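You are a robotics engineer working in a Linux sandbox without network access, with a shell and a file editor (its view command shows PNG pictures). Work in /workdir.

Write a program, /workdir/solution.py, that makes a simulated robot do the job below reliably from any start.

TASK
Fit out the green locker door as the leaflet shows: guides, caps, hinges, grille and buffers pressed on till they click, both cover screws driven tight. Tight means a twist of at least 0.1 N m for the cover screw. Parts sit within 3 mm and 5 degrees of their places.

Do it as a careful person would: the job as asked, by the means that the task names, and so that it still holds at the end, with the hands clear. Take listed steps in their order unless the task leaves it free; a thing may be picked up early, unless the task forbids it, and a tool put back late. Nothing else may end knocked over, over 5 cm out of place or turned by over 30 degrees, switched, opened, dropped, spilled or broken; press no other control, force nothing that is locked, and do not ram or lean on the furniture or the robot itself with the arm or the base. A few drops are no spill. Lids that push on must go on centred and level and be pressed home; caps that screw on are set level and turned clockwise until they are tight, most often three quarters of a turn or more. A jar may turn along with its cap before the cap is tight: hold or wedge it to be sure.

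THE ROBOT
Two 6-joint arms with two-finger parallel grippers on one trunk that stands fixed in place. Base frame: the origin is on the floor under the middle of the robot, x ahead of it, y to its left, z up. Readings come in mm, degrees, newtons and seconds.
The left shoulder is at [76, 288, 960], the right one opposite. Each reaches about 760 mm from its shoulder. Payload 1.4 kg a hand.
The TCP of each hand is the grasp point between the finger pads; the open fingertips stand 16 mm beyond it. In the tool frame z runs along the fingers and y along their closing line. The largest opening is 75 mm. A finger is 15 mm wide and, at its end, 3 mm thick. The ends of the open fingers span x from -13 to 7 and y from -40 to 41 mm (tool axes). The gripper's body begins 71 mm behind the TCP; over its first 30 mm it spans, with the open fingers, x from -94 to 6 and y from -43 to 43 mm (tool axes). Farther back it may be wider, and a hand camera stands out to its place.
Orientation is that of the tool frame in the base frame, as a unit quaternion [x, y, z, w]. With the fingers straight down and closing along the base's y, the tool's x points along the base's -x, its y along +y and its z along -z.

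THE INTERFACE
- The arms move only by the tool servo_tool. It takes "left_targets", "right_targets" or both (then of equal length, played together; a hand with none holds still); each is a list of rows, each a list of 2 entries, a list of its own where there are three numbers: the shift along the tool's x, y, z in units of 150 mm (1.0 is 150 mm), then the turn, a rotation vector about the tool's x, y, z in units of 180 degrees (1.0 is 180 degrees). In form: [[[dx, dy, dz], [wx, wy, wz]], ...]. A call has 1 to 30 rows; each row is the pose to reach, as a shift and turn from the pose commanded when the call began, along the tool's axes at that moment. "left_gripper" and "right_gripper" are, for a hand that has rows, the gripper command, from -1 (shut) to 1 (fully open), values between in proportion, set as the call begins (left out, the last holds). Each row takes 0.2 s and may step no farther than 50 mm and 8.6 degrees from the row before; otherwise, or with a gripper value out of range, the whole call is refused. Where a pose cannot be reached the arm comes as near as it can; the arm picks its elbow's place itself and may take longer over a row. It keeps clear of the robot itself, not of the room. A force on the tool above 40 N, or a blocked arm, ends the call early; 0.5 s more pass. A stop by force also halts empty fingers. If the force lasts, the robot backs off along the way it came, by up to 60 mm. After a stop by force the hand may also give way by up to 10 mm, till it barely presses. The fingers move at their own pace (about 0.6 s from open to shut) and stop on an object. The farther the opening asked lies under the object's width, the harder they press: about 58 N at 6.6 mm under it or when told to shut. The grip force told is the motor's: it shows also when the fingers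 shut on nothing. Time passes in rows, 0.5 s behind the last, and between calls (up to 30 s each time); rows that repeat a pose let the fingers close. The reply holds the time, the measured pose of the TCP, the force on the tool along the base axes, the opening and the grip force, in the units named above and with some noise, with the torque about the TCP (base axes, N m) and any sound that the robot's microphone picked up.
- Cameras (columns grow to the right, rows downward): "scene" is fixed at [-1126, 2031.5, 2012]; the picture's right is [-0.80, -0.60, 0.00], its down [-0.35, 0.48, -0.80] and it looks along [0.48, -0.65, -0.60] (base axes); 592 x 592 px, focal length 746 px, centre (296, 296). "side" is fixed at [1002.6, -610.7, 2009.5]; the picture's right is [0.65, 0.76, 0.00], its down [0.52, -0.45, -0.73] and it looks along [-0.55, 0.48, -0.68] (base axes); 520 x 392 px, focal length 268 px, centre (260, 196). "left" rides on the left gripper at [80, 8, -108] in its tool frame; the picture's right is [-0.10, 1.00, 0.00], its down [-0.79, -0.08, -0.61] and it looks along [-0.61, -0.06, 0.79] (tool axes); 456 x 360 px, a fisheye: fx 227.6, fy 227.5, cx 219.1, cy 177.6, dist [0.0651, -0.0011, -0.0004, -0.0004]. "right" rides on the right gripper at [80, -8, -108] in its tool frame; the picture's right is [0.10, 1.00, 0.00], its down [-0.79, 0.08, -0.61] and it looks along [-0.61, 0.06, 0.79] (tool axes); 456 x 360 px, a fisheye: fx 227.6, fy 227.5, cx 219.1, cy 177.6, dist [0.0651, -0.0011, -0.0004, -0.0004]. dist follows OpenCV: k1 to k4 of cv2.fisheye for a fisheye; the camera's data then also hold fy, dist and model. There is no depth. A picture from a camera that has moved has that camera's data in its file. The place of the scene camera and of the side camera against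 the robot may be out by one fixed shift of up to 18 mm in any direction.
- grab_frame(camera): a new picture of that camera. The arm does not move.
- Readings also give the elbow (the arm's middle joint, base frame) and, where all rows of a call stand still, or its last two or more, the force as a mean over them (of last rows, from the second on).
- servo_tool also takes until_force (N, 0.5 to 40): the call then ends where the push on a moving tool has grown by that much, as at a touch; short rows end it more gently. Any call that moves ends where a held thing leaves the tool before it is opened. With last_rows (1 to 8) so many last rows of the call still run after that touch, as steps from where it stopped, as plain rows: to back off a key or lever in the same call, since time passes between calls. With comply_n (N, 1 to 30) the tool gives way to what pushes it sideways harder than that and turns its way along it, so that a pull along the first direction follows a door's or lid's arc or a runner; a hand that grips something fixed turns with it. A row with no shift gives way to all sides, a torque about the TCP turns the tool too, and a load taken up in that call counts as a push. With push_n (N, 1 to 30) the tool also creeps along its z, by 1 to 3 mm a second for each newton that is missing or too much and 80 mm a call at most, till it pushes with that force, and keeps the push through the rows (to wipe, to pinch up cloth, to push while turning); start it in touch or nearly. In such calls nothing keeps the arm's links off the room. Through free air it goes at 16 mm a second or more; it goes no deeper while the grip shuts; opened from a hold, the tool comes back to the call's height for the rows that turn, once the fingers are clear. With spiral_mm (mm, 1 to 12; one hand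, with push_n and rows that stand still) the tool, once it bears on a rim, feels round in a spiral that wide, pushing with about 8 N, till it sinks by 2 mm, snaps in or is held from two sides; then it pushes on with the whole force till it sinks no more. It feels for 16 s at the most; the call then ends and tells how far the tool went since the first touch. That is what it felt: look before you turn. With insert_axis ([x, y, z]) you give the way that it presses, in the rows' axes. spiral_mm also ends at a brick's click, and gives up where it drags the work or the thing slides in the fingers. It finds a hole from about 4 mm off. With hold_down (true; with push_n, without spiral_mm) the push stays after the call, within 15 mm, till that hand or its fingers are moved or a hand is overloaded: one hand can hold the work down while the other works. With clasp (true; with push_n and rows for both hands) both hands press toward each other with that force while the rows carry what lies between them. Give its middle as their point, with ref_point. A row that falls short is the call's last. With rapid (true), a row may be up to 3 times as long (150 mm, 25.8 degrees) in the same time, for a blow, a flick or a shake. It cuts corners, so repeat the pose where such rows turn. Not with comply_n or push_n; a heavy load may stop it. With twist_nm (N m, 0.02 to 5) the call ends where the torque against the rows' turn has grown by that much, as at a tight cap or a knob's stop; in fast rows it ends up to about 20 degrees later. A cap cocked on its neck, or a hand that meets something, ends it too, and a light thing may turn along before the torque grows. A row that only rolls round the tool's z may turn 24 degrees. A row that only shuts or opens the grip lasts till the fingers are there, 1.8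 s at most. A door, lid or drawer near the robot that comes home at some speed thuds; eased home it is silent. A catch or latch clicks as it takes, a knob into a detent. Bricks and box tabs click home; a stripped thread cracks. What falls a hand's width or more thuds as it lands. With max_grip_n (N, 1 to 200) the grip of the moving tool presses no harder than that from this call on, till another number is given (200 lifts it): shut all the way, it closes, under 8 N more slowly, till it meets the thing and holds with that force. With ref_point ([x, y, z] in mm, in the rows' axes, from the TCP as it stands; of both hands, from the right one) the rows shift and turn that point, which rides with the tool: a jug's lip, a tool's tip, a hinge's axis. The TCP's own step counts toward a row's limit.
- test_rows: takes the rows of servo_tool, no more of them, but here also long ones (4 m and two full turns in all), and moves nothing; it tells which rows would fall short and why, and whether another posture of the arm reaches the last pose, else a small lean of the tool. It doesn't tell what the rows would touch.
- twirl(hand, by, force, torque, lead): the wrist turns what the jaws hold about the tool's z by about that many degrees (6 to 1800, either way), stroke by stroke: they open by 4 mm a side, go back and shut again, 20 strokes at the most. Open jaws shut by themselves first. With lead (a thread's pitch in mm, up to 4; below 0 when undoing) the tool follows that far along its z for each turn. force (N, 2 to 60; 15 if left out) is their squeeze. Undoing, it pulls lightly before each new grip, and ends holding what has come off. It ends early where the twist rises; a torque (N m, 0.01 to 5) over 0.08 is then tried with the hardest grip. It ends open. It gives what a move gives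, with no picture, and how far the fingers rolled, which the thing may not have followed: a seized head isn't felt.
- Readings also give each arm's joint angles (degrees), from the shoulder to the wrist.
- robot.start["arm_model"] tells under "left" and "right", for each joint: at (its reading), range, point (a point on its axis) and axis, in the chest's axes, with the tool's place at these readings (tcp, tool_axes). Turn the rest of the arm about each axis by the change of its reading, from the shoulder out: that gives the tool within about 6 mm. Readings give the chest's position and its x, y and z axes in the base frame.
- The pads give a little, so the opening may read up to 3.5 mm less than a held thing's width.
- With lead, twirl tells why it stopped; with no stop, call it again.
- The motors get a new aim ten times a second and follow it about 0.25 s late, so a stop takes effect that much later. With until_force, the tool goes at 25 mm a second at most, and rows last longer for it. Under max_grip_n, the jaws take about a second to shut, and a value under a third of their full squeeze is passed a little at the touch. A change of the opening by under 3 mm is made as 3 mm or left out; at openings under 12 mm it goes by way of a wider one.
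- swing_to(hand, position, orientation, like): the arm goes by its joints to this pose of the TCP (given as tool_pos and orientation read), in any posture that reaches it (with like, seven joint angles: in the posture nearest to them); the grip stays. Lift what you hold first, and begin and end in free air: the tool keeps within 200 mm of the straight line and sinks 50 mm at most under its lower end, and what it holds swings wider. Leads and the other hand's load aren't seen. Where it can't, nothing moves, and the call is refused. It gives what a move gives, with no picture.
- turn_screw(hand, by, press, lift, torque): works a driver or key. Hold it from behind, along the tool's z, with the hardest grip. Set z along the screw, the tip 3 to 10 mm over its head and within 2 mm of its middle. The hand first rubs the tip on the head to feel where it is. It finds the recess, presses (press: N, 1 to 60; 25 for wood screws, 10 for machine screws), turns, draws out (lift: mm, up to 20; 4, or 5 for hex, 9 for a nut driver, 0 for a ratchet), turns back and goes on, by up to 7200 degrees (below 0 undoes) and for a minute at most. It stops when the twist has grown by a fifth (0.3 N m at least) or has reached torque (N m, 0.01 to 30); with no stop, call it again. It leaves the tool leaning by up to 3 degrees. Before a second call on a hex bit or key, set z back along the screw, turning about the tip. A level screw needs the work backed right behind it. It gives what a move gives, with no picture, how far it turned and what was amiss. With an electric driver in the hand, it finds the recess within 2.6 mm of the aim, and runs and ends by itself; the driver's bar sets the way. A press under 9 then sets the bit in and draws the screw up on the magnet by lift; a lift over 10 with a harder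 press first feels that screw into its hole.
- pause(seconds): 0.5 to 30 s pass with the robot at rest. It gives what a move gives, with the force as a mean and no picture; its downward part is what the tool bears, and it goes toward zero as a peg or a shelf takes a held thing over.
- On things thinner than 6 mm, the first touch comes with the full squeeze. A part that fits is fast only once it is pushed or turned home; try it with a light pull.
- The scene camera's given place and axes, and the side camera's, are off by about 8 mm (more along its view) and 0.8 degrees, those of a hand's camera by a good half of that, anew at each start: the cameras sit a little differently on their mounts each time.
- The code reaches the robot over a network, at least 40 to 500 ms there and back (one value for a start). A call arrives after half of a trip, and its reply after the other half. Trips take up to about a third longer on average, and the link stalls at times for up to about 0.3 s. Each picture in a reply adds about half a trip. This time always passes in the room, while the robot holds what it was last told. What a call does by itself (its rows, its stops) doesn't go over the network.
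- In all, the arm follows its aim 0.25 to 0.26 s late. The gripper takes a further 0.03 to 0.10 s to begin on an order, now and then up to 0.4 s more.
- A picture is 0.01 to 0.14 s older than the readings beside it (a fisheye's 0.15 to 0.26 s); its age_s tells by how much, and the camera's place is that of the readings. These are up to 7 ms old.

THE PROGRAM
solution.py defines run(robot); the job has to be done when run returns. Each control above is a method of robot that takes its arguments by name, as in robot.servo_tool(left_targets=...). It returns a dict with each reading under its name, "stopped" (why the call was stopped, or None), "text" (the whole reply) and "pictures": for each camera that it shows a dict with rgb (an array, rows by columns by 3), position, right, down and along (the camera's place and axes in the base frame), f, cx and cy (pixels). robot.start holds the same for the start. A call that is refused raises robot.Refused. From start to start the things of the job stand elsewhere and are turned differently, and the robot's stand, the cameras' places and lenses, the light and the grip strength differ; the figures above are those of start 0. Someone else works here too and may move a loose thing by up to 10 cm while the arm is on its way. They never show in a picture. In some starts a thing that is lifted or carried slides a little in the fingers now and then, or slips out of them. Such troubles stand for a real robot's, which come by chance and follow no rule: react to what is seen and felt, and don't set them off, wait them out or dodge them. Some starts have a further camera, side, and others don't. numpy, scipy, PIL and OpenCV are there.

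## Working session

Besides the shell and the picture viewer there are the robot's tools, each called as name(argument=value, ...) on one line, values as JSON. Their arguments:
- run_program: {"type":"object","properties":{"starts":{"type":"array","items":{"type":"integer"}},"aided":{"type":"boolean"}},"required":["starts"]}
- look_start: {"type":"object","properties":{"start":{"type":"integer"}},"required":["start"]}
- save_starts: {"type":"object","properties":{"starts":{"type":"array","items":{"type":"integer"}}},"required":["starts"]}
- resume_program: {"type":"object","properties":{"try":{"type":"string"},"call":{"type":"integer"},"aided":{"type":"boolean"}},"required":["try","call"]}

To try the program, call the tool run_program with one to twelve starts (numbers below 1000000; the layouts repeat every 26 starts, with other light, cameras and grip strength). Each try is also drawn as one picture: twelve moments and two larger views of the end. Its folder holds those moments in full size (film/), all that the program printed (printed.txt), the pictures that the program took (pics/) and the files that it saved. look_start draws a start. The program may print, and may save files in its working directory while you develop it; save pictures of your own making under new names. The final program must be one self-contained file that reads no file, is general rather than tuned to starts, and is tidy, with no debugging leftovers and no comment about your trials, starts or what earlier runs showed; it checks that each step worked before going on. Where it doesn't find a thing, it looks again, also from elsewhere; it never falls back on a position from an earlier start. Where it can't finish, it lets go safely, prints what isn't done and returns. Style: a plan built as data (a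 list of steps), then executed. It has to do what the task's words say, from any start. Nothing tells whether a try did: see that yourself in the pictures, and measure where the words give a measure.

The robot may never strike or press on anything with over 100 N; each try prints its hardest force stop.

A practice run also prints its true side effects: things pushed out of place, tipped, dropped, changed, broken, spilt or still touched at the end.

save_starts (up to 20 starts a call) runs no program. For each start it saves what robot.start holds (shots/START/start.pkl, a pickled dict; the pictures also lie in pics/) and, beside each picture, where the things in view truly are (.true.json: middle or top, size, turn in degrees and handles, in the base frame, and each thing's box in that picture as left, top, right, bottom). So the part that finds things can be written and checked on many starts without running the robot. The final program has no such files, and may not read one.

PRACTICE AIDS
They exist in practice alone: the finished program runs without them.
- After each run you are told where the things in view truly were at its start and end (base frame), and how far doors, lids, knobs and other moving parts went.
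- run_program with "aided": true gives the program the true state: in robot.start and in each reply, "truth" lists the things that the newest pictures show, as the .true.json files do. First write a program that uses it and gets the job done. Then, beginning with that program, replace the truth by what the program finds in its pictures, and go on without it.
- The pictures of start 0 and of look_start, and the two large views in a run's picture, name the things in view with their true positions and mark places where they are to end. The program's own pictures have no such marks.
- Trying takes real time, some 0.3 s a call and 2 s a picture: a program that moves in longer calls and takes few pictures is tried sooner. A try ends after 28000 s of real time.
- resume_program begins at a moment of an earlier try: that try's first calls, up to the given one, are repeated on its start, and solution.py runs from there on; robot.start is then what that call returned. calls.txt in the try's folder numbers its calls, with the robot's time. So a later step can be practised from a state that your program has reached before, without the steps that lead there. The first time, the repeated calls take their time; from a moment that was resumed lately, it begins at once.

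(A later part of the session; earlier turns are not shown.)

```bash
cd /workdir; cat src/30_vision.py src/40_kinematics.py src/50_arm.py
```

```text
# ---------------------------------------------------------------- pictures

TILE, RIM, SLOTS = 8, 2, 12


class Lens:
    """A fisheye lens, with tables of its rays."""

    def __init__(self, picture):
        self.focal = np.array([picture["f"], picture["fy"]])
        self.centre = np.array([picture["cx"], picture["cy"]])
        self.bend = np.array(picture["dist"])
        self.size = np.array(picture["rgb"].shape[1::-1])
        self.tables = {}

    def stretch(self, angle):
        square = angle * angle
        return 1 + square * (self.bend[0] + square * (self.bend[1] + square * (self.bend[2] + square * self.bend[3])))

    def project(self, points):
        side = np.hypot(points[..., 0], points[..., 1]) + 1e-9
        angle = np.minimum(np.arctan2(side, points[..., 2]), 1.75)
        return self.centre + self.focal * points[..., :2] * (angle * self.stretch(angle) / side)[..., None]

    def rays(self, pixels):
        plane = (pixels - self.centre) / self.focal
        radius = angle = np.hypot(plane[..., 0], plane[..., 1]) + 1e-9
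        for _ in range(8):
            angle = radius / self.stretch(angle)
        return np.concatenate([plane * (np.sin(angle) / radius)[..., None], np.cos(angle)[..., None]], -1)

    def table(self, scale, fine):
        """Rays of fine x fine samples in each pixel of the picture shrunk by scale, with a rim around it."""
        if (scale, fine) not in self.tables:
            cols, rows = np.meshgrid(*[np.arange((n // scale + 2 * RIM) * fine) for n in self.size])
            stagger = (np.stack([rows % 2, 1 - cols % 2], -1) - 0.5) * 0.5 * (fine > 1)
            pixels = ((np.stack([cols, rows], -1) + 0.5 + stagger) / fine - RIM) * scale - 0.5
            self.tables[scale, fine] = np.moveaxis(self.rays(pixels), -1, 0).astype(np.float32).copy()
        return self.tables[scale, fine]


@functools.lru_cache
def blur_matrices(fine, blur):
    """Weights that take a tile's samples, and the borders between them, to its pixels."""
    places = (np.arange((TILE + 2 * RIM) * fine) + 0.5) / fine - RIM - 0.5
    weights = [np.exp(-0.5 * ((np.arange(TILE)[:, None] - at) / blur) ** 2) for at in (places, places[:-1] + 0.5 / fine)]
    return [(w / w.sum(1, keepdims=True)).astype(np.float32) for w in weights]


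@dataclass
class Marks:
    """Edges of a body found in a picture: each point shows at this distance along its direction."""
    points: np.ndarray
    directions: np.ndarray
    distances: np.ndarray
    spreads: np.ndarray

    def errors(self, lens, body_in_camera):
        pixels = lens.project(carry(body_in_camera, self.points))
        return ((pixels * self.directions).sum(1) - self.distances) / self.spreads


NO_MARKS = Marks(np.zeros((0, 3)), np.zeros((0, 2)), np.zeros(0), np.zeros(0))


class Drawing:
    """Bodies, as (model, pose in the camera's frame), ray-cast into a window of a picture."""

    def __init__(self, lens, bodies, window=None, scale=1, fine=1):
        self.lens, self.bodies, self.scale, self.fine = lens, bodies, scale, fine
        size = lens.size // scale
        low, high = (np.zeros(2), size) if window is None else np.asarray(window) / scale
        corner = np.clip(low // TILE, 0, size // TILE - 1).astype(int)
        self.low, self.tiles = corner * TILE, np.clip(np.ceil(high / TILE) - corner, 1, size // TILE - corner).astype(int)
        (u0, v0), (u1, v1) = self.low * fine, (self.low + self.tiles * TILE + 2 * RIM) * fine
        self.rays = lens.table(scale, fine)[:, v0:v1, u0:u1]
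        self.nearness = np.full(self.rays.shape[1:], 1e-5, np.float32)
        self.label = np.zeros(self.rays.shape[1:], np.int32)
        owners, groups, self.paints = [[-1]], [[0]], ["void"]
        for index, (model, pose) in enumerate(bodies):
            first = len(self.paints)
            if self.cast(model, pose, first):
                owners.append(np.full(len(model.paints), index))
                groups.append(model.groups + first)
                self.paints += model.paints
        self.owner, self.group = np.concatenate(owners), np.concatenate(groups)

    def cast(self, model, pose, first):
        pixels = self.lens.project(carry(pose, model.outline))
        samples = ((pixels + 0.5) / self.scale + RIM - self.low) * self.fine
        limit = self.label.shape[::-1]
        lows = np.clip(np.minimum.reduceat(samples, model.starts) - 2 * self.fine, 0, limit).astype(int)
        highs = np.clip(np.maximum.reduceat(samples, model.starts) + 2 * self.fine + 1, 0, limit).astype(int)
        shown = np.flatnonzero((highs > lows).all(1))
        eye = -pose[:3, :3].T @ pose[:3, 3]

        def crossing(piece, rays):
            """Inverse distances at which the rays enter and leave the piece's planes."""
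            gaps = piece.reach - piece.normals @ eye
            slopes = (piece.normals @ pose[:3, :3].T / np.where(gaps == 0, 1e-6, gaps)[:, None]).astype(np.float32)
            return slopes[gaps < 0] @ rays, slopes[gaps >= 0] @ rays, gaps < 0

        for index in shown:
            solid = model.solids[index]
            area = np.s_[lows[index, 1]:highs[index, 1], lows[index, 0]:highs[index, 0]]
            rays = self.rays[(slice(None), *area)].reshape(3, -1)
            enter, leave, front = crossing(solid, rays)
            if not front.any():
                continue
            near, far = enter.min(0), np.maximum(leave.max(0), self.nearness[area].ravel())
            hit = np.flatnonzero(near > far)
            near, far = near[hit], far[hit]
            label = model.labels[id(solid), id(solid)][front][enter[:, hit].argmin(0)]
            bores = [(hole, *crossing(hole, rays[:, hit])) for hole in solid.holes]
            for hole, enter, leave, front in bores + bores[-2::-1]:
                out = leave.max(0)
                inside = np.flatnonzero((near > out) & (near < enter.min(0, initial=np.inf)))
                near[inside] = out[inside]
                label[inside] = model.labels[id(solid), id(hole)][~front][leave[:, inside].argmax(0)]
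            keep = near > far
            where = np.divmod(hit[keep], highs[index, 0] - lows[index, 0])
            self.nearness[area][where], self.label[area][where] = near[keep], label[keep] + first
        return len(shown) > 0

    @property
    def area(self):
        """The pixels of the picture that are drawn."""
        return np.s_[self.low[1]:self.low[1] + self.tiles[1] * TILE, self.low[0]:self.low[0] + self.tiles[0] * TILE]

    def inner(self, samples):
        """An array of samples without its rim."""
        rim = RIM * self.fine
        return samples[rim:rim + self.tiles[1] * TILE * self.fine, rim:rim + self.tiles[0] * TILE * self.fine]

    def by_tile(self, values):
        return values.reshape(self.tiles[1], -1, self.tiles[0], len(values) // self.tiles[1]).mean((1, 3))

    def cut(self, array, chosen, shrink=(0, 0)):
        """The chosen tiles of an array of samples, with their rims."""
        side, step = (TILE + 2 * RIM) * self.fine, TILE * self.fine
        windows = np.lib.stride_tricks.sliding_window_view(array, (side - shrink[0], side - shrink[1]), (0, 1))
        return windows[chosen[0] * step, chosen[1] * step]

    def borders(self, members):
        """Where edges of these bodies run between neighbouring samples, across and down, and how near they are."""
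        owner, group = self.owner[self.label], self.group[self.label]
        wanted = np.zeros(len(self.bodies) + 1, bool)
        wanted[list(members)] = True
        slack = 1 + 4 * self.scale / self.fine / self.lens.focal[0]
        found = []
        for a, b in ((np.s_[:, :-1], np.s_[:, 1:]), (np.s_[:-1], np.s_[1:])):
            first, second = self.nearness[a], self.nearness[b]
            on_top = np.where(owner[a] > owner[b], first * slack > second, first > second * slack)
            mine = (group[a] != group[b]) & wanted[np.where(on_top, owner[a], owner[b])]
            found.append(mine * np.maximum(first, second))
        return found

    def paint(self, image, chosen, blur, loose=0.7):
        """Fit a colour to each face in each chosen tile. Gives what the edge finder and the scores need."""
        labels = self.cut(self.label, chosen)
        count = len(labels)
        present = np.flatnonzero(np.bincount(labels.ravel()))
        rank = np.zeros(present[-1] + 1, int)
        rank[present] = np.arange(len(present))
        keys = rank[labels] + len(present) * np.arange(count)[:, None, None]
        shares = np.bincount(keys.ravel(), minlength=count * len(present)).reshape(count, -1)
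        slots = min(SLOTS, (shares > 0).sum(1).max())
        order = np.argsort(-shares, 1)
        slot = np.minimum(np.argsort(order, 1), slots - 1).ravel()[keys]
        faces = order[:, :slots]
        soften = blur_matrices(self.fine, blur)[0]
        masks = (slot[:, None] == np.arange(slots)[:, None, None]).astype(np.float32)
        cover = (soften @ masks @ soften.T).reshape(count, slots, -1)
        windows = np.lib.stride_tricks.sliding_window_view(image, (TILE, TILE), (0, 1))
        seen = windows[self.low[1] + chosen[0] * TILE, self.low[0] + chosen[1] * TILE].reshape(count, 3, -1).swapaxes(1, 2)
        gram, sums = cover @ cover.swapaxes(1, 2), cover @ seen
        total = np.bincount((faces[:, :, None] * len(present) + faces[:, None]).ravel(), gram.ravel(), len(present) ** 2)
        total = total.reshape(len(present), -1) + 1e-3 * np.eye(len(present))
        for family, pull in ((self.group[present], 0.8), (np.array(self.paints)[present], 0.3)):
            same = family[:, None] == family
            total += pull * (np.eye(len(present)) - same / same.sum(1))
        pooled = np.zeros((len(present), 3))
        np.add.at(pooled, faces, sums)
        typical = np.linalg.solve(total, pooled)
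        solver = np.linalg.inv(gram + loose * np.eye(slots)).astype(np.float32)
        colours = solver @ (sums + loose * typical[faces]).astype(np.float32)
        return slot, present[faces], cover, solver, colours, seen - cover.swapaxes(1, 2) @ colours

    def misfit(self, image, chosen):
        """For each chosen tile, the log of what is left unexplained when every face takes its own colour."""
        return np.log((self.paint(image, chosen, 0.8)[-1] ** 2).mean((1, 2)) + 4)

    def marks(self, image, members, blur=0.75, most=400):
        """Where the edges of these bodies really lie, as points in the frame of the first of them."""
        across, down = self.borders(members)
        rim, step = RIM * self.fine, TILE * self.fine
        near = np.maximum(self.inner(across), self.inner(down))
        rows, cols = np.nonzero(near)
        tile = rows // step * self.tiles[0] + cols // step
        counts = np.bincount(tile, minlength=self.tiles.prod())
        picked = np.flatnonzero(counts >= 3 * self.fine)
        if not len(picked):
            return NO_MARKS
        picked = picked[np.argsort(-counts[picked] * (1 + picked * 0.618 % 1), kind="stable")[:most]]
        chosen = np.divmod(picked, self.tiles[0])
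        spots = self.rays[:, rows + rim, cols + rim] / near[rows, cols]
        spots = np.stack([np.bincount(tile, axis, len(counts))[picked] for axis in spots], 1) / counts[picked, None]

        slot, _, cover, solver, colours, error = self.paint(image, chosen, blur)
        drawn = np.moveaxis(colours[np.arange(len(picked))[:, None, None], slot], -1, 1)
        soften, between = blur_matrices(self.fine, blur)
        slopes = np.stack([soften @ (np.diff(drawn, axis=3) * (self.cut(across, chosen, (0, 1)) > 0)[:, None]) @ between.T,
                           between @ (np.diff(drawn, axis=2) * (self.cut(down, chosen, (1, 0)) > 0)[:, None]) @ soften.T], 1)
        slopes = -self.fine * slopes.reshape(len(picked), 6, -1)
        free = slopes - (slopes @ cover.swapaxes(1, 2)) @ solver @ cover
        slopes, free = slopes.reshape(len(picked), 2, -1), free.reshape(len(picked), 2, -1)
        error = error.swapaxes(1, 2).reshape(len(picked), -1)
        strength, directions = np.linalg.eigh((slopes @ free.swapaxes(1, 2)).astype(float))
        strength = np.maximum(strength, 1e-3)
        directions = directions.swapaxes(1, 2)
        shifts = (directions @ (slopes @ error[..., None]))[..., 0] / strength
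        noise = np.maximum((error ** 2).sum(1) - (strength * shifts ** 2).sum(1), 0) / error.shape[1] + 3
        spreads = np.sqrt(8 * noise[:, None] / np.maximum(strength - 0.08 * strength[:, 1:], 1e-3) + 0.15 ** 2)
        tiles, ways = np.nonzero(spreads < 1.0)
        directions, spots = directions[tiles, ways], spots[tiles]
        distances = (self.lens.project(spots) * directions).sum(1) + self.scale * np.clip(1.2 * shifts[tiles, ways], -2.5, 2.5)
        return Marks(carry(inverse(self.bodies[members[0]][1]), spots), directions, distances, self.scale * spreads[tiles, ways])


# ---------------------------------------------------------------- arm kinematics

JOINT_POINTS = np.array([[60, 0, 0], [80, 0, 0], [80, 0, 264], [325, 0, 324], [325, 0, 250], [325, 0, 250.0]])
JOINT_AXES = np.array([Z, Y, Y, Y, X, Z])
JOINT_LOW = np.array([-148, -88, -88, -178, -88, -118.0])
JOINT_HIGH = np.array([148, 118, 85, -2, 88, 118.0])
UPPER_ARM, FOREARM, WRIST = 264.0, np.hypot(245, 60), 74.0
DOWN = np.diag([-1.0, 1, -1])


def shoulder(hand):
    return np.array([0, 300.0 * SIDE[hand], 960])


def joint_angles(hand, reading):
    """The six joint angles of the model, from the seven that are read."""
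    q, s = reading[f"{hand}_joint angles"], SIDE[hand]
    return np.array([-s * q[0], q[1], q[3] - 90, q[4] - 90, s * (q[5] - 90), s * q[6]])


def forward(hand, joints):
    """The tool's pose in the base frame, with a point on each joint's axis and its direction."""
    pose, points, axes = frame(shoulder(hand)), [], []
    for point, axis, angle in zip(JOINT_POINTS, JOINT_AXES, joints):
        points.append(carry(pose, point))
        axes.append(pose[:3, :3] @ axis)
        turn = rot(axis * angle)
        pose = pose @ frame(point - turn @ point, turn)
    return pose @ frame((281, 0, 83.7), DOWN), np.array(points), np.array(axes)


def solve(hand, poses, zero=0.0):
    """Joint angles for one or many tool poses, and how far inside the arm's range they lie (below 0: outside)."""
    turn = poses[..., :3, :3] @ DOWN
    wrist = poses[..., :3, 3] + poses[..., :3, :3] @ [-44, 0, -166.3] - shoulder(hand) - 60 * X
    heading = np.arctan2(wrist[..., 1], wrist[..., 0])
    c, s = np.cos(heading)[..., None], np.sin(heading)[..., None]
    ahead, aside = c * turn[..., 0, :] + s * turn[..., 1, :], c * turn[..., 1, :] - s * turn[..., 0, :]
    pitch = np.arctan2(ahead[..., 2], turn[..., 2, 2])
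    out = np.hypot(wrist[..., 0], wrist[..., 1]) - 20 + WRIST * np.sin(pitch)
    up = wrist[..., 2] + WRIST * np.cos(pitch)
    cosine = (out ** 2 + up ** 2 - UPPER_ARM ** 2 - FOREARM ** 2) / (2 * UPPER_ARM * FOREARM)
    bend = np.arccos(np.clip(cosine, -1, 1))
    lift = np.arctan2(out, up) - np.arctan2(FOREARM * np.sin(bend), UPPER_ARM + FOREARM * np.cos(bend))
    elbow = bend - np.arctan2(245, 60)
    joints = np.degrees(np.stack([heading, lift, elbow, pitch - lift - elbow, np.arcsin(np.clip(-aside[..., 2], -1, 1)),
                                  np.arctan2(aside[..., 0], aside[..., 1])], -1)) - zero
    stretch = (UPPER_ARM + FOREARM - np.hypot(out, up)) / 2
    return joints, np.minimum(np.minimum(joints - JOINT_LOW, JOINT_HIGH - joints).min(-1), stretch)


def jacobian(tool, points, axes):
    return np.r_[np.radians(np.cross(axes, tool[:3, 3] - points)).T, axes.T]


def gravity_torques(tool, points, axes):
    """Rough torques (N m) of the arm's own weight at its joints."""
    masses = ((points[2], 1.2, 1), ((points[2] + points[3]) / 2, 1.0, 2), (points[3], 0.5, 2), (points[4], 0.5, 3),
              (carry(tool, (-44, 0, -110)), 1.0, 5))
    return sum(9.81e-3 * mass * (np.cross(place - points, -Z) * axes).sum(1) * (np.arange(6) <= link)
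               for place, mass, link in masses)


def leaning(yaw, pitch):
    """The tool's orientation when it points down but for a lean by pitch toward the heading yaw."""
    return rot(yaw * Z) @ rot(-pitch * Y) @ DOWN


# ---------------------------------------------------------------- the arms

FRICTION = np.array([0.04, 0.25, 0.08, 0.45, 0.38, 0.5])
BACKLASH = np.array([0.16, 0.05, 0.03, 0.04, 0.08, 0.08])
STICKINESS = np.array([0.3, 0.6, 0.3, 2.5, 2.5, 0.8])
JOINT_SCATTER = np.array([0.1, 0.05, 0.05, 0.08, 0.12, 0.12])
POSE_SCATTER = np.diag([0.4, 0.4, 0.4, 0.1, 0.1, 0.1]) ** 2
ERROR_SPREADS = np.r_[1, 1.5, 1.5, 3, 2, 2.5, 2, 2, 3, 0.5, 0.7, 0.4, 15, 15, 15, 0.6, 1, 2, 0.04, 0.1, 0.3, 1, [0.4] * 6]
WIDEST = 75.0


class Arm:
    """An arm with its hand. It learns from the hand's pictures where it truly stands in the kit's frame."""

    def __init__(self, robot, hand):
        self.robot, self.hand = robot, hand
        self.base = np.eye(4)
        self.errors, self.doubt = np.zeros(len(ERROR_SPREADS)), np.diag(ERROR_SPREADS ** 2)
        self.sightings = []
        self.drag, self.slack, self.residue = np.zeros(6), np.zeros(6), np.zeros(6)
        self.joints = joint_angles(hand, robot.start)
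        self.read(robot.start)
        picture = robot.start["pictures"][hand]
        self.lens = Lens(picture)
        self.mount = inverse(self.read_pose) @ camera_pose(picture)
        self.cast = np.array([0, -0.06, 4.8], np.float32)
        self.load = None

    def read(self, reply):
        self.reply = reply
        self.gap = reply[f"{self.hand}_finger_gap"]
        self.force = np.array(reply[f"{self.hand}_contact_force"])
        self.read_pose = frame(reply[f"{self.hand}_tool_pos"],
                               Rotation.from_quat(reply[f"{self.hand}_orientation"]).as_matrix())
        joints = joint_angles(self.hand, reply)
        tool, points, axes = forward(self.hand, joints)
        slopes = jacobian(tool, points, axes)[:3]
        joints += slopes.T @ np.linalg.solve(slopes @ slopes.T + 0.5 * np.eye(3), self.read_pose[:3, 3] - tool[:3, 3])
        self.slack = np.clip(self.slack - (joints - self.joints), -BACKLASH, BACKLASH)
        self.residue = self.residue * np.exp(-np.abs(joints - self.joints).max() / 60)
        self.joints = joints

    def predict(self, joints, slack):
        """The true pose of the hand at these joint readings, and its slopes by the errors of the arm."""
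        zero, mount, base, sag, play = np.split(self.errors, (6, 12, 18, 22))
        torques = gravity_torques(*forward(self.hand, joints))
        tool, points, axes = forward(self.hand, joints + zero + np.r_[0, sag, 0] * torques + (1 + play) * slack)
        stand = nudged(self.base, base, carry(self.base, shoulder(self.hand)))
        pose = stand @ tool @ frame(mount[:3], mount[3:])
        slopes = jacobian(pose, carry(stand, points), axes @ stand[:3, :3].T)
        return pose, np.c_[slopes, lever(np.zeros(3), pose[:3, :3]), lever(pose[:3, 3] - carry(stand, shoulder(self.hand))),
                           (slopes * torques)[:, 1:5], slopes * slack]

    @property
    def pose(self):
        return nudged(self.predict(self.joints, self.slack)[0], self.residue)

    def uncertainty(self):
        slopes = self.predict(self.joints, self.slack)[1]
        return slopes @ self.doubt @ slopes.T + scatter(slopes)

    def learn(self, pose, information):
        """Take in a pose of the hand that a picture gave, with what the picture alone says about it."""
        slopes = self.predict(self.joints, self.slack)[1]
        weight = np.linalg.inv(np.eye(6) + information @ scatter(slopes)) @ information
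        pull = np.linalg.solve(self.uncertainty(), offset(pose, self.pose))
        measured = nudged(pose, np.linalg.solve(information + 1e-2 * np.eye(6), pull))
        self.sightings = self.sightings[:16] + self.sightings[16:][-30:] + [(self.joints, self.slack, measured, weight)]
        for _ in range(3 if len(self.sightings) < 4 else 1):
            total, push = np.diag(ERROR_SPREADS ** -2.0), -self.errors / ERROR_SPREADS ** 2
            for joints, slack, seen, trust in self.sightings:
                expected, slopes = self.predict(joints, slack)
                miss = offset(seen, expected)
                trust = trust / (1 + miss @ trust @ miss / 40 * (len(self.sightings) >= 4))
                total, push = total + slopes.T @ trust @ slopes, push + slopes.T @ trust @ miss
            self.doubt = np.linalg.inv(total)
            self.errors = self.errors + self.doubt @ push
        expected, slopes = self.predict(self.joints, self.slack)
        loose = JOINT_SCATTER ** 2 * (slopes[:, :6].T @ np.linalg.solve(scatter(slopes), offset(pose, expected)))
        self.slack = np.clip(self.slack + loose, -BACKLASH, BACKLASH)
        self.residue = offset(pose, self.predict(self.joints, self.slack)[0])

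    def forget(self, joints):
        self.sightings = [sighting for sighting in self.sightings if sighting[0] is not joints]

    def reach(self, poses):
        """Joint readings for these true poses, roughly, and how far inside the arm's range they lie."""
        zero, mount, base, sag, _ = np.split(self.errors, (6, 12, 18, 22))
        stand = nudged(self.base, base, carry(self.base, shoulder(self.hand)))
        return solve(self.hand, inverse(stand) @ poses @ inverse(frame(mount[:3], mount[3:])),
                     zero + np.r_[0, sag, 0] * [0, 13, 6.5, 0.5, 0, 0])

    def joints_for(self, pose):
        """The joint readings that bring the hand from where it is to this true pose."""
        aim = pose
        for _ in range(2):
            joints = self.reach(aim)[0]
            aim = nudged(aim, offset(pose, nudged(self.predict(joints, self.slack)[0], self.residue)))
        joints = self.reach(aim)[0]
        slack = np.clip(self.slack - (joints - self.joints) * 2, -BACKLASH, BACKLASH)
        return joints - (slack - self.slack) * (1 + self.errors[22:])

    def call(self, rows, opening=None, **options):
        if opening is not None:
            options[f"{self.hand}_gripper"] = float(np.clip(2 * opening / WIDEST - 1, -1, 1))
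        rows = [[(row[:3, 3] / 150).tolist(), (rotvec(row) / 180).tolist()] for row in rows]
        self.read(self.robot.servo_tool(**{f"{self.hand}_targets": rows}, **options))
        trace(self, rows, options)  #DBG
        return self.reply

    def follow(self, path, still=1, **options):
        """Go through these joint readings, one to a row, leading each joint by its friction. False if stopped."""
        for first in range(0, len(path), 24):
            aim, last, rows = forward(self.hand, self.joints + FRICTION * self.drag)[0], self.joints, [np.eye(4)]
            for joints in path[first:first + 24]:
                self.drag, last = np.clip(self.drag + (joints - last) / 0.08, -1, 1), joints
                rows.append(inverse(aim) @ forward(self.hand, joints + FRICTION * self.drag)[0])
            steps = [blend(a, b, k / n) for a, b in itertools.pairwise(rows)
                     for n in [rows_between(a, b, 49, 8.4)] for k in range(1, n + 1)]
            steps += steps[-1:] * still * (first + 24 >= len(path))
            if self.call(steps[:30], **options)["stopped"]:
                return False
        return True

    def glide(self, pose, speed=60, **options):
        """Go along a straight line to a true pose, at about this many mm a second."""
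        start = self.pose
        shares = eased(rows_between(start, pose, speed / 5, min(5, speed / 15)))
        return self.follow([self.joints_for(blend(start, pose, share)) for share in shares], **options)

    def swing(self, joints, **options):
        """Go by the joints to these readings."""
        poses = [forward(self.hand, self.joints + (joints - self.joints) * share)[0] for share in np.linspace(0, 1, 9)]
        rows = max(rows_between(a, b, 38 / 8, 6.5 / 8) for a, b in itertools.pairwise(poses))
        return self.follow([self.joints + (joints - self.joints) * share for share in eased(rows)], **options)

    def creep(self, aim, shift=(0, 0, 0), span=40):
        """Take one small step: on by this shift, and part of the way to the aim that the last step missed.

        The sticky wrist joints are spared, unless a miss in heading matters for a load of this span."""
        weights = np.r_[1, 1, 1, 0.7, 0.7, np.radians(span)]
        slopes = self.predict(self.joints, self.slack)[1][:, :6] * weights[:, None]
        step = 0.7 * np.linalg.solve(slopes.T @ slopes + np.diag(STICKINESS ** 2), slopes.T @ (weights * offset(aim, self.pose)))
        step += self.reach(shifted(aim, shift))[0] - self.reach(aim)[0]
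        step -= (np.clip(self.slack - 2 * step, -BACKLASH, BACKLASH) - self.slack) * (1 + self.errors[22:])
        self.drag = np.clip(self.drag + step / FRICTION, -1, 1)
        row = inverse(forward(self.hand, self.joints)[0]) @ forward(self.hand, self.joints + step)[0]
        count = rows_between(np.eye(4), row, 6, 3)
        return not self.call([blend(np.eye(4), row, (k + 1) / count) for k in range(count)])["stopped"]

    def wait(self, rows=1, **options):
        return self.call([np.eye(4)] * rows, **options)


def scatter(slopes):
    return POSE_SCATTER + slopes[:, :6] * JOINT_SCATTER ** 2 @ slopes[:, :6].T


def rows_between(a, b, shift, turn):
    step = offset(b, a)
    return max(1, int(np.ceil(max(np.linalg.norm(step[:3]) / shift, np.linalg.norm(step[3:]) / turn))))


def eased(rows):
    """Shares of a way, row by row, with no step longer than one of so many even ones; it starts and ends softly."""
    steps = np.r_[[0.5] * (rows > 2), np.ones(rows - (rows > 1)), [0.5, 0.15] if rows > 1 else []]
    return np.cumsum(steps) / steps.sum()


def camera_pose(picture):
    left, _, right = np.linalg.svd(np.array([picture["right"], picture["down"], picture["along"]]).T)
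    return frame(picture["position"], left @ right)
```

```bash
cd /workdir; cat src/60_bench.py src/64_finding.py
```

```text
# ---------------------------------------------------------------- what the cameras see

CLEAR_OF_HAND = ((0, 0), (456, 280))


@dataclass(eq=False)
class Part:
    kind: Kind
    pose: np.ndarray
    score: float = 0.0
    merit: float = 0.0
    level: bool = False
    fitted: bool = False

    @property
    def body(self):
        return self.kind.model, self.pose

    @property
    def centre(self):
        return carry(self.pose, self.kind.centre)


class View:
    """A picture from a hand, with the pose and the opening of that hand."""

    def __init__(self, arm, picture):
        self.arm, self.lens, self.pose, self.gap = arm, arm.lens, arm.pose, arm.gap
        self.joints, self.slack = arm.joints, arm.slack
        self.images = {1: picture["rgb"].astype(np.float32)}

    def image(self, scale):
        if scale not in self.images:
            self.images[scale] = cv2.resize(self.images[1], None, fx=1 / scale, fy=1 / scale, interpolation=cv2.INTER_AREA)
        return self.images[scale]

    @property
    def camera(self):
        return self.pose @ self.arm.mount

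    def blind(self):
        """Where the hand, or the edge of the lens, hides the room."""
        hidden = self.draw([], None, 1, 1).label[RIM:-RIM, RIM:-RIM] > 0
        hidden[CLEAR_OF_HAND[1][1] - 20:] = True
        hidden |= self.lens.table(1, 1)[2, RIM:-RIM, RIM:-RIM] < np.cos(np.radians(60))
        return cv2.dilate(hidden.astype(np.uint8), np.ones((7, 7))) > 0

    def sees(self, points):
        u, v = np.clip(self.project(points), 0, self.lens.size - 1).astype(int).T
        return ~self.blind[v, u] & (np.minimum(np.minimum(u, v), self.lens.size[0] - 1 - u) > 0)

    def project(self, points):
        return self.lens.project(carry(inverse(self.camera), points))

    def plan(self, values, grid):
        """Values of the pixels, summed into the cells of a grid in the room."""
        pixels = self.project(grid).astype(np.float32)
        (a, b), (c, d) = np.moveaxis(np.gradient(pixels, axis=(0, 1)), -1, 1)
        return cv2.remap(values, pixels, None, cv2.INTER_LINEAR) * np.abs(a * d - b * c)

    def draw(self, bodies, window, scale=1, fine=2):
        """A drawing of these bodies, and after them the hand."""
        eye = inverse(self.camera)
        bodies = bodies + gripper_bodies(self.arm.hand, self.pose, self.gap)
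        return Drawing(self.lens, [(model, eye @ pose) for model, pose in bodies], window, scale, fine)

    def window(self, model, pose, margin=8):
        pixels = self.project(carry(pose, model.outline))
        return pixels.min(0) - margin, pixels.max(0) + margin


def fit_mount(arm, views):
    """Find how the camera sits on its hand, from the fingers in its pictures."""
    given, step = nudged(arm.mount, np.array([0, 0, 0, 0, 0.5, 0])), np.zeros(6)
    for scale in (8, 4, 4, 2, 2, 1, 1):
        arm.mount = nudged(given, step)
        found = [(view.draw([], CLEAR_OF_HAND, scale).marks(view.image(scale), [1, 2]), frame((0, view.gap / 2, 0)))
                 for view in views]
        step, _ = least_squares(lambda x: np.concatenate(
            [marks.errors(arm.lens, inverse(nudged(given, x)) @ pose) for marks, pose in found]) / (1 + len(views)),
            [5, 4, 5, 0.3, 0.3, 0.3], step)
    arm.mount = nudged(given, step)


def fit_view(view, landmarks, others, prior, scales):
    """Move the view's pose till the landmarks lie where the picture shows them. Gives the information and the share that agree."""
    guess, step = view.pose, np.zeros(6)
    for scale in scales:
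        marks = view.draw(landmarks + others, CLEAR_OF_HAND, scale).marks(view.image(scale), range(len(landmarks)))

        def errors(x):
            return marks.errors(view.lens, inverse(nudged(guess, x) @ view.arm.mount) @ landmarks[0][1]) / 3

        step, information = least_squares(errors, prior, step, knee=0.8)
        view.pose = nudged(guess, step)
    return information, np.sum(np.abs(errors(step)) < 0.6) / (len(marks.spreads) + 10)


def fit_body(model, guess, views, others, prior, scales, extra=None):
    """The pose near the guess at which the views show a body; others(view) lists what else is there."""
    middle, step = carry(guess, model.middle), np.zeros(6)
    for scale in scales:
        pose, found = nudged(guess, step, middle), []
        for view in views:
            drawing = view.draw([(model, pose)] + others(view), view.window(model, pose, 4 + 2 * scale), scale)
            found.append((view.lens, inverse(view.camera), drawing.marks(view.image(scale), [0])))

        def errors(x):
            moved = nudged(guess, x, middle)
            return np.concatenate([marks.errors(lens, eye @ moved) / 2 for lens, eye, marks in found]
                                  + [extra(moved) if extra else []])

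        step, information = least_squares(errors, prior, step, knee=1.2, rounds=3)
    return nudged(guess, step, middle), information


def level_grid(low, high, cell, height):
    grid = np.moveaxis(np.mgrid[low[0]:high[0]:cell, low[1]:high[1]:cell], 0, -1)
    return np.dstack([grid, np.broadcast_to(height, grid.shape[:2])])


def best_rectangle(plan, grid, low, high, headings):
    """The most that a rectangle can cover of a plan, and its pose there."""
    cell, best = grid[1, 0, 0] - grid[0, 0, 0], []
    around = np.moveaxis(np.mgrid[-40:41, -40:41], 0, -1) * cell
    for heading in headings:
        spots = around @ rot(heading * Z)[:2, :2]
        inside = ((spots > low) & (spots < high)).all(-1).astype(np.float32)
        scores = cv2.filter2D(plan, -1, inside, borderType=cv2.BORDER_CONSTANT)
        best.append((scores.max(), frame(grid[np.unravel_index(scores.argmax(), scores.shape)], heading * Z)))
    return max(best, key=first)


def find_kit(views):
    """The pose of the kit, in the frame of the views, at which the door best covers the green in their pictures."""
    masks, found = [], []
    for view in views:
        red, green, blue = np.moveaxis(cv2.blur(view.image(1) + 8, (3, 3)), -1, 0)
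        masks.append(np.clip((green / np.maximum(red, blue) - 1.06) * 20, -1, 1) * ~view.blind)
    for height in range(670, 870, 10):
        grid = level_grid((150, -600), (950, 600), 6, height)
        plan = sum(view.plan(mask, grid) for view, mask in zip(views, masks))
        found.append(best_rectangle(plan, grid, DOOR.low[:2], DOOR.high[:2], range(-32, 33, 4)))
    score, pose = max(found, key=first)
    return shifted(pose, -DOOR.middle) if score > 8000 else None


# ---------------------------------------------------------------- finding parts

LANDMARKS = [(DOOR, np.eye(4)), (BOARD, np.eye(4))]
FURNITURE = LANDMARKS + [(TABLE_TOP, np.eye(4))]
WORKTOP = (-330, -640), (330, 640)
GROUND = Relief(FURNITURE, *WORKTOP, TABLE - 1)
# A tone is the log of red over green, of blue over green and of brightness.
# Each paint has a mean tone, a spread, and a rate at which it gets warmer in the shade.
PAINTS = {name: np.array(numbers, np.float32) for name, numbers in {
    "wood": (0.15, -0.19, -0.08, 0.03, 0.04, 0.25, 0.05), "brown": (0.19, -0.19, -0.4, 0.055, 0.06, 0.45, 0.05),
    "green": (-0.23, -0.145, -0.05, 0.04, 0.04, 0.4, 0.08), "table": (0.0, 0.0, 0.0, 0.022, 0.028, 0.27, 0.02),
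    "pin": (-0.21, -0.11, -0.1, 0.08, 0.06, 0.35, 0.05), "paper": (0.03, -0.05, 0.3, 0.035, 0.045, 0.4, 0.05),
    "steel": (-0.005, 0.025, 0.28, 0.025, 0.035, 0.38, 0.06), "white": (0.025, -0.015, 0.35, 0.02, 0.03, 0.4, 0.12),
    "brass": (0.16, -0.5, -0.05, 0.04, 0.1, 0.42, 0.42), "cream": (0.055, -0.16, 0.22, 0.025, 0.04, 0.42, 0.2),
    "slate": (0.025, 0.02, -0.75, 0.055, 0.07, 0.36, 0.1), "rubber": (0.05, -0.02, -1.2, 0.065, 0.085, 0.38, 0.1),
    "red": (0.98, -0.1, -0.75, 0.12, 0.07, 0.42, 0.1), "amber": (0.5, -0.72, -0.55, 0.09, 0.2, 0.25, 0.3),
    "black": (0.07, -0.12, -0.7, 0.08, 0.14, 0.5, 0.05), "shade": (0.06, -0.08, -0.55, 0.08, 0.1, 0.55, 0.05),
    "print": (-0.02, -0.05, 0.0, 0.09, 0.07, 0.45, 0.0), "hand": (0.03, -0.04, -1.0, 0.06, 0.07, 0.35, 0.0),
    "void": (0.0, 0.0, 0.0, 0.1, 0.1, 0.6, 0.0)}.items()}
SURE, ANYTHING, SLACK, ROUGH = 2.0, 1.5, 0.9, 0.05


def likelihood(tones, paint):
    """The log of how likely these tones are for a paint."""
    red, blue, light = np.moveaxis(tones - paint[..., :3], -1, 0)
    red_spread, blue_spread, light_spread, warming = np.moveaxis(paint[..., 3:], -1, 0)
    grain = np.clip(1 - 0.9 * light, 0.85, 2.2)
    hue = ((red + 0.4 * warming * light) / red_spread) ** 2 + ((blue - warming * light) / blue_spread) ** 2
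    return (-3.5 * np.log1p((hue / grain ** 2 + (light / light_spread) ** 2) / 4)
            - np.log(red_spread * blue_spread * light_spread * grain))


class Evidence:
    """What a view says about things that lie there besides the known bodies."""

    def __init__(self, view, bodies):
        self.view, self.bodies = view, list(bodies)
        self.logs = np.log(view.image(1) + 12)
        self.tones = np.dstack([self.logs[..., 0] - self.logs[..., 1], self.logs[..., 2] - self.logs[..., 1], self.logs.mean(-1)])
        self.known, self.heights, self.trust = np.zeros((3, *view.blind.shape), np.float32)
        drawing = view.draw(self.bodies, None, 1, 1)
        paints = np.array(drawing.paints)
        tops = [drawing.inner((paints == name)[drawing.label]) & ~view.blind for name in ("wood", "green", "table")]
        tinted = np.concatenate([self.tones[top] - PAINTS[name][:3] for top, name in zip(tops, ("wood", "green"))])
        if len(tinted) > 2000:
            view.arm.cast = np.median(tinted, 0)
        self.tones -= view.arm.cast
        self.expect(drawing, np.ones(view.blind.shape, bool))
        for top, name, level, tight in zip(tops, ("wood", "green", "table"), (0, FLOOR, TABLE),
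                                           ((0.03, 0.035, 0.08), (0.03, 0.03, 0.08), (0.02, 0.025, 0.045))):
            flat = top & (np.abs(self.heights - level) < 0.1) & (self.trust == 1)
            lighter = (self.tones - self.smooth(flat, PAINTS[name][:3], PAINTS[name][3:6]))[flat]
            shaded = np.maximum(self.known[flat] - np.where(lighter[:, 2] > 0, 2.5, 1), ANYTHING)
            self.known[flat] = np.maximum(likelihood(lighter, np.r_[0, 0, 0, tight, 0]), shaded)

    def expect(self, drawing, mask):
        """Take what a drawing shows at these pixels as known."""
        area, label = drawing.area, drawing.inner(drawing.label)
        names, paint = np.unique(drawing.paints, return_inverse=True)
        known, square = np.full(label.shape, ANYTHING, np.float32), np.ones((3, 3))
        for index in np.unique(paint[label]):
            mine = cv2.dilate((paint[label] == index).astype(np.uint8), square) > 0
            known[mine] = np.maximum(known[mine], likelihood(self.tones[area][mine], PAINTS[names[index]]))
        edges = cv2.morphologyEx(drawing.group[label].astype(np.float32), cv2.MORPH_GRADIENT, square) > 0
        trust = np.where(edges, 0.5, 1) * ~self.view.blind[area] * (label > 0)
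        heights = self.view.camera[2, 3] + drawing.inner(np.tensordot(self.view.camera[2, :3], drawing.rays, 1) / drawing.nearness)
        for old, new in ((self.known, known), (self.trust, trust), (self.heights, heights)):
            old[area][mask] = new[mask]

    def add(self, body):
        drawing = self.view.draw([body] + self.bodies, self.view.window(*body, 3), 1, 1)
        mine = cv2.dilate(drawing.inner(drawing.owner[drawing.label] == 0).astype(np.uint8), np.ones((3, 3))) > 0
        self.expect(drawing, mine)
        self.trust[drawing.area][mine] *= 0.3
        self.bodies.append(body)

    def smooth(self, flat, mean, spread):
        """The tone of a flat top around each pixel, with its soft shadows but without what lies on it."""
        tones, flat = self.tones[1::4, 1::4], flat[1::4, 1::4]
        local = np.broadcast_to(mean, tones.shape)
        for width, share in ((10, 1), (5, 0.6), (2.5, 0.4), (1.5, 0.25)):
            weight = flat * np.exp(-0.5 * (((tones - local) / (spread * (1, 1, share))) ** 2).sum(-1))
            sums = cv2.GaussianBlur(np.dstack([(tones - local) * weight[..., None], weight]).astype(np.float32), (0, 0), width)
            local = local + sums[..., :3] / (sums[..., 3:] + 0.03)
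        return cv2.resize(local, self.tones.shape[1::-1])

    def plan(self, paint, grid):
        """The odds that this paint shows in each cell of a level grid."""
        odds = np.clip(likelihood(self.tones, PAINTS[paint]) - self.known, -SURE, SURE) * self.trust
        odds[(odds < 0) & (self.heights > grid[..., 2].max() + 8)] *= 0.3
        return self.view.plan(odds, grid)

    def colours(self, body, paint):
        """How much better the colours are explained with this body, less its paint left around it, and the pixels that it takes."""
        drawing = self.view.draw([body] + self.bodies, self.view.window(*body, 5), 1, 1)
        mine = drawing.inner(drawing.owner[drawing.label] == 0)
        near, far = (cv2.dilate(mine.astype(np.uint8), np.ones((size, size))) > 0 for size in (3, 9))
        tones, trust, known = (values[drawing.area] for values in (self.tones, self.trust, self.known))
        paints = np.array([PAINTS[name] for name in drawing.paints])[drawing.inner(drawing.label)[mine]]
        inside = np.tanh((likelihood(tones[mine], paints) - known[mine]) / (2 * SURE))
        ring = far & ~near
        around = np.tanh((likelihood(tones[ring], PAINTS[paint]) - known[ring]) / (2 * SURE))
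        return inside @ trust[mine] - np.maximum(around - 0.2, 0) @ trust[ring], trust[mine].sum()

    def edges(self, body):
        """How much better the edges are explained with this body, and the tiles that its edges cross."""
        window = self.view.window(*body, 2)
        drawing, empty = self.view.draw([body] + self.bodies, window), self.view.draw(self.bodies, window)
        crossed = drawing.by_tile(sum(drawing.inner(border) for border in drawing.borders([0])))
        chosen = np.nonzero((crossed > 0) & (drawing.by_tile(self.view.blind[drawing.area]) < 0.5))
        if not len(chosen[0]):
            return 0.0, 0
        image = 60 * self.logs
        return (empty.misfit(image, chosen) - drawing.misfit(image, chosen)).sum(), len(chosen[0])


def likely_spots(kind, evidence, count, low, high):
    """The places at which the views agree best on the kind's paint."""
    cell, spots, total = 3.0, [], -np.inf
    grid = level_grid(low, high, cell, 0)
    ground = GROUND.at(grid)
    for height in (4, 14):
        grid[..., 2] = np.minimum(ground, FLOOR) + height
        seen = sum(each.view.plan(each.trust, grid) for each in evidence)
        total = np.maximum(total, sum(each.plan(kind.paint, grid) for each in evidence) / (seen + 4))
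    total = cv2.GaussianBlur(np.maximum(total, -0.3), (0, 0), np.clip(kind.model.radius / 3, 3, 10) / cell) * (ground >= TABLE)
    while len(spots) < count and total.max() > 0.02:
        spots.append(grid[np.unravel_index(total.argmax(), total.shape)] * (1, 1, 0))
        total[np.linalg.norm((grid - spots[-1])[..., :2], axis=-1) < np.clip(kind.model.radius * 0.9, 18, 45)] = 0
    return spots


def best_views(evidence, points, count):
    """The views that show the points largest, from different sides if they can."""
    middle, chosen = points.mean(0), []
    worth = {each: each.view.sees(points).mean() / np.linalg.norm(each.view.camera[:3, 3] - middle) ** 2 for each in evidence}
    while len(chosen) < count and max(worth.values()) > 0:
        chosen.append(max(worth, key=worth.get))
        for each in worth:
            apart = angle_between(each.view.camera[:3, 3] - middle, chosen[-1].view.camera[:3, 3] - middle)
            worth[each] *= (each is not chosen[-1]) * min(1, 0.4 + apart / 40)
    return chosen


def laid(kind, pose, spot):
    """The pose shifted so that the part lies on the furniture with its centre over the spot."""
    pose = shifted(pose, (spot - carry(pose, kind.centre)) * (1, 1, 0))
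    return shifted(pose, -Z * GROUND.clearance(carry(pose, kind.filling)))


def outlines(kind, evidence, poses, spot, reach):
    """For each pose, the shift within reach at which the part's outline best covers its paint, and how well."""
    cell, level = kind.cell, np.clip(GROUND.at(spot), TABLE, FLOOR)
    half, slide = int((kind.model.radius * 1.15 + 25) / cell), int(reach / cell)
    grid = level_grid(spot - (half + slide) * cell, spot + (half + slide + 0.5) * cell, cell, level)
    plans = np.dstack([each.plan(kind.paint, grid) for each in evidence])
    worth = np.array([SURE * each.view.plan(each.trust, grid[half:, half:][:2 * slide + 2, :2 * slide + 2]).mean() + 0.1 for each in evidence])
    eyes = np.array([each.view.camera[:3, 3] for each in evidence], np.float32)[:, None]
    found = []
    for pose in poses:
        points = carry(pose, kind.filling).astype(np.float32)
        cast = eyes[..., :2] + (points[:, :2] - eyes[..., :2]) * (eyes[..., 2:] - level) / np.maximum(eyes[..., 2:] - points[:, 2:], 20)
        cells = np.clip((cast - spot[:2]) / cell + half + 0.5, 0, 2 * half).astype(int)
        low, high = cells.min((0, 1)), cells.max((0, 1)) + 1
        outline = np.zeros((*(high - low), len(eyes)), np.float32)
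        outline[cells[..., 0] - low[0], cells[..., 1] - low[1], np.arange(len(eyes))[:, None]] = 1
        scores = cv2.matchTemplate(plans[low[0]:high[0] + 2 * slide, low[1]:high[1] + 2 * slide], outline, cv2.TM_CCORR)
        shift = (np.array(np.unravel_index(scores.argmax(), scores.shape)) - slide) * cell
        found.append((scores.max(), shifted(pose, (*shift, 0)), scores.max() / (outline.sum((0, 1)) @ worth)))
    return sorted(found, key=first, reverse=True)


def rough_poses(kind, evidence, spot, count):
    """The most promising poses of a part near a spot."""
    radius = kind.model.radius
    step, rests = np.degrees(2.6 * kind.cell / radius), kind.rests[:1 if radius > 70 else None]
    poses = [laid(kind, pose, spot) for rest, _ in rests for pose in kind.headings(rest, step * 1.5)]
    found = outlines(kind, evidence, poses, spot, max(14, radius * 0.9))
    log("      rough", kind.name, spot, "%.2f" % found[0][2])  #DBG
    if found[0][2] < ROUGH:
        return []
    spot = carry(found[0][1], kind.centre) * (1, 1, 0)
    poses = [pose for rest, _ in kind.rests for pose in kind.headings(rest, step)]
    if radius > 40:
        axis = np.argmax(kind.model.high - kind.model.low)
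        poses = [pose for pose in poses if any(abs(pose[:3, axis] @ other[:3, axis]) > np.cos(np.radians(2 * step)) for _, other, _ in found[:6])]
    around = np.array([X, Y, -X, -Y])
    slope = (GROUND.at(spot + around * radius * 0.8) > TABLE + 1) @ around
    if slope.any() and kind.tumbles:
        leans = (20, 40) if radius < 30 else (np.degrees(6 / radius), np.degrees(13 / radius))
        poses += [frame(turn=np.cross(unit(slope), Z) * lean) @ pose for lean in leans for pose in poses]
    chosen = []
    for _, pose, _ in outlines(kind, evidence, [laid(kind, pose, spot) for pose in poses], spot, 10):
        if len(chosen) < count and all(np.linalg.norm(kind.apart(pose, other)[3:]) > 35 for other in chosen):
            chosen.append(pose)
    return chosen


def judged(kind, pose, evidence):
    """The part at this pose, with how much of the views it explains and how well."""
    colours, pixels = np.sum([each.colours((kind.model, pose), kind.paint) for each in evidence], 0)
    edges, tiles = np.sum([each.edges((kind.model, pose)) for each in evidence], 0)
    part = Part(kind, pose, colours / 30 + edges, min(2 * colours / (pixels + 20) + SLACK, edges / (tiles + 2)))
    part.info = "%d/%.2f/%.2f" % (part.score, 2 * colours / (pixels + 20), edges / (tiles + 2))  #DBG
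    return part


def refined(kind, pose, evidence, scales, level=False):
    """The part near this pose that fits the views; a level one only slides and turns about the upright."""
    turn = min(12, 300 / kind.model.radius)
    prior = np.array([6, 6, 4, turn, turn, turn]) * ((1, 1, 0.01, 0.01, 0.01, 1) if level else 1)
    others = {each.view: each.bodies for each in evidence}
    part = judged(kind, fit_body(kind.model, pose, list(others), others.get, prior, scales)[0], evidence)
    part.level = level
    return part


def settled(part, evidence):
    """The part in the nearest pose in which it would lie still on the furniture, if the views allow that."""
    kind = part.kind
    ups = [rest[2, :3] @ turn[:3, :3] for rest, _ in kind.rests for turn in kind.symmetry]
    up = part.pose[:3, :3] @ max(ups, key=lambda up: up @ part.pose[2, :3])
    if kind.symmetry is ROUND:
        axis, tilt = part.pose[:3, 2], min((angle_between(rest[:3, 2], Z) for rest, _ in kind.rests),
                                           key=lambda tilt: abs(tilt - angle_between(part.pose[:3, 2], Z)))
        up = rot(unit(np.cross(axis, Z)) * tilt) @ axis
    pose = laid(kind, frame(turn=turn_onto(up, Z)) @ part.pose, part.centre)
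    if angle_between(up, Z) > 25 or abs(carry(pose, kind.centre)[2] - part.centre[2]) > 4:
        return part
    other = refined(kind, pose, evidence, (1, 1), True)
    return other if other.score > 0.87 * part.score else part


def ranked(parts):
    return sorted(parts, key=lambda part: -part.score)


def find_near(kind, evidence, spot):
    """The best account of a part of this kind near the spot, or None."""
    radius = kind.model.radius
    around = np.array([X, Y, -X, -Y, 0 * Z]) * min(radius, 80) * 0.6
    evidence = best_views(evidence, spot + around + np.clip(GROUND.at(spot), TABLE, FLOOR) * Z, 4)
    if not evidence:
        return None
    parts = ranked(refined(kind, pose, evidence, (2, 2, 1)) for pose in rough_poses(kind, evidence, spot, 6 if radius < 45 else 3))
    if not parts or parts[0].merit < 0.3:
        return None
    parts = ranked(refined(kind, part.pose, evidence, (2, 1, 1)) for part in parts[:2])
    parts = ranked(parts + [refined(kind, pose, evidence, (2, 1, 1)) for pose in kind.twins(parts[0].pose)])
    parts.insert(0, settled(parts[0], evidence))
    log("   ", kind.name, parts[0].centre.round(), parts[0].level, *["%s t%d" % (p.info, angle_between(p.pose[:3, 2], Z)) for p in parts])  #DBG
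    return parts[0]


def overlap(a, b):
    """The share of the smaller of two parts that lies within the other."""
    small, large = sorted((a, b), key=lambda part: part.kind.model.radius)
    return np.mean(large.kind.model.distance(carry(inverse(large.pose) @ small.pose, small.kind.filling[::5])) < 1)


def find_leaflet(evidence):
    kind, grid = KINDS["leaflet"], level_grid((BOARD.high[0] + 24, -600), (330, 600), 6, TABLE)
    plan = sum(each.view.plan(np.clip(7.5 - each.known, -SURE, SURE) * each.trust, grid) for each in evidence)
    plan /= sum(each.view.plan(each.trust, grid) for each in evidence) + 1
    pose = best_rectangle(plan, grid, (0, -215), (120, 215), range(-20, 21, 2))[1]
    evidence = best_views(evidence, carry(pose, kind.filling[::50]), 5)
    poses = [fit_body(kind.model, shifted(pose, X * shift), [each.view for each in evidence], lambda view: FURNITURE,
                      np.array([30, 30, 1, 0.5, 0.5, 5]), (8, 8, 8, 4, 4, 2))[0] for shift in (0, -20, -40)]
    return Part(kind, max(poses, key=lambda pose: sum(each.edges((kind.model, pose))[0] for each in evidence)))


def find_parts(evidence, names, low=WORKTOP[0], high=WORKTOP[1]):
    """As many of the named parts as the views show, the plainest first. Each one found becomes known to the evidence."""
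    found, tried, names = [], [], sorted(names, key=lambda name: -KINDS[name].bulk)

    def account(name, spot):
        for kind, place, part in tried:
            if kind == name and np.linalg.norm(place - spot) < 8:
                return part
        tried.append((name, spot, find_near(KINDS[name], evidence, spot)))
        return tried[-1][2]

    for count, least in ((2, 1.4), (5, 1.25), (5, 0.9), (8, 0.6)):
        for name in list(names):
            offers = []
            for spot in likely_spots(KINDS[name], evidence, count, low, high):
                part = account(name, spot)
                if part and part.merit > least and all(overlap(part, other) < 0.15 for other in found):
                    offers.append(part)
                    if part.merit > 1.4:
                        break
            if offers:
                found.append(max(offers, key=lambda part: part.merit))
                names.remove(name)
                tried = [each for each in tried if np.linalg.norm((each[1] - found[-1].centre)[:2]) > found[-1].kind.model.radius + 20]
                log("found", name, found[-1].centre.round(), found[-1].info, found[-1].level)  #DBG
                for each in evidence:
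                    each.add(found[-1].body)
    return found
```

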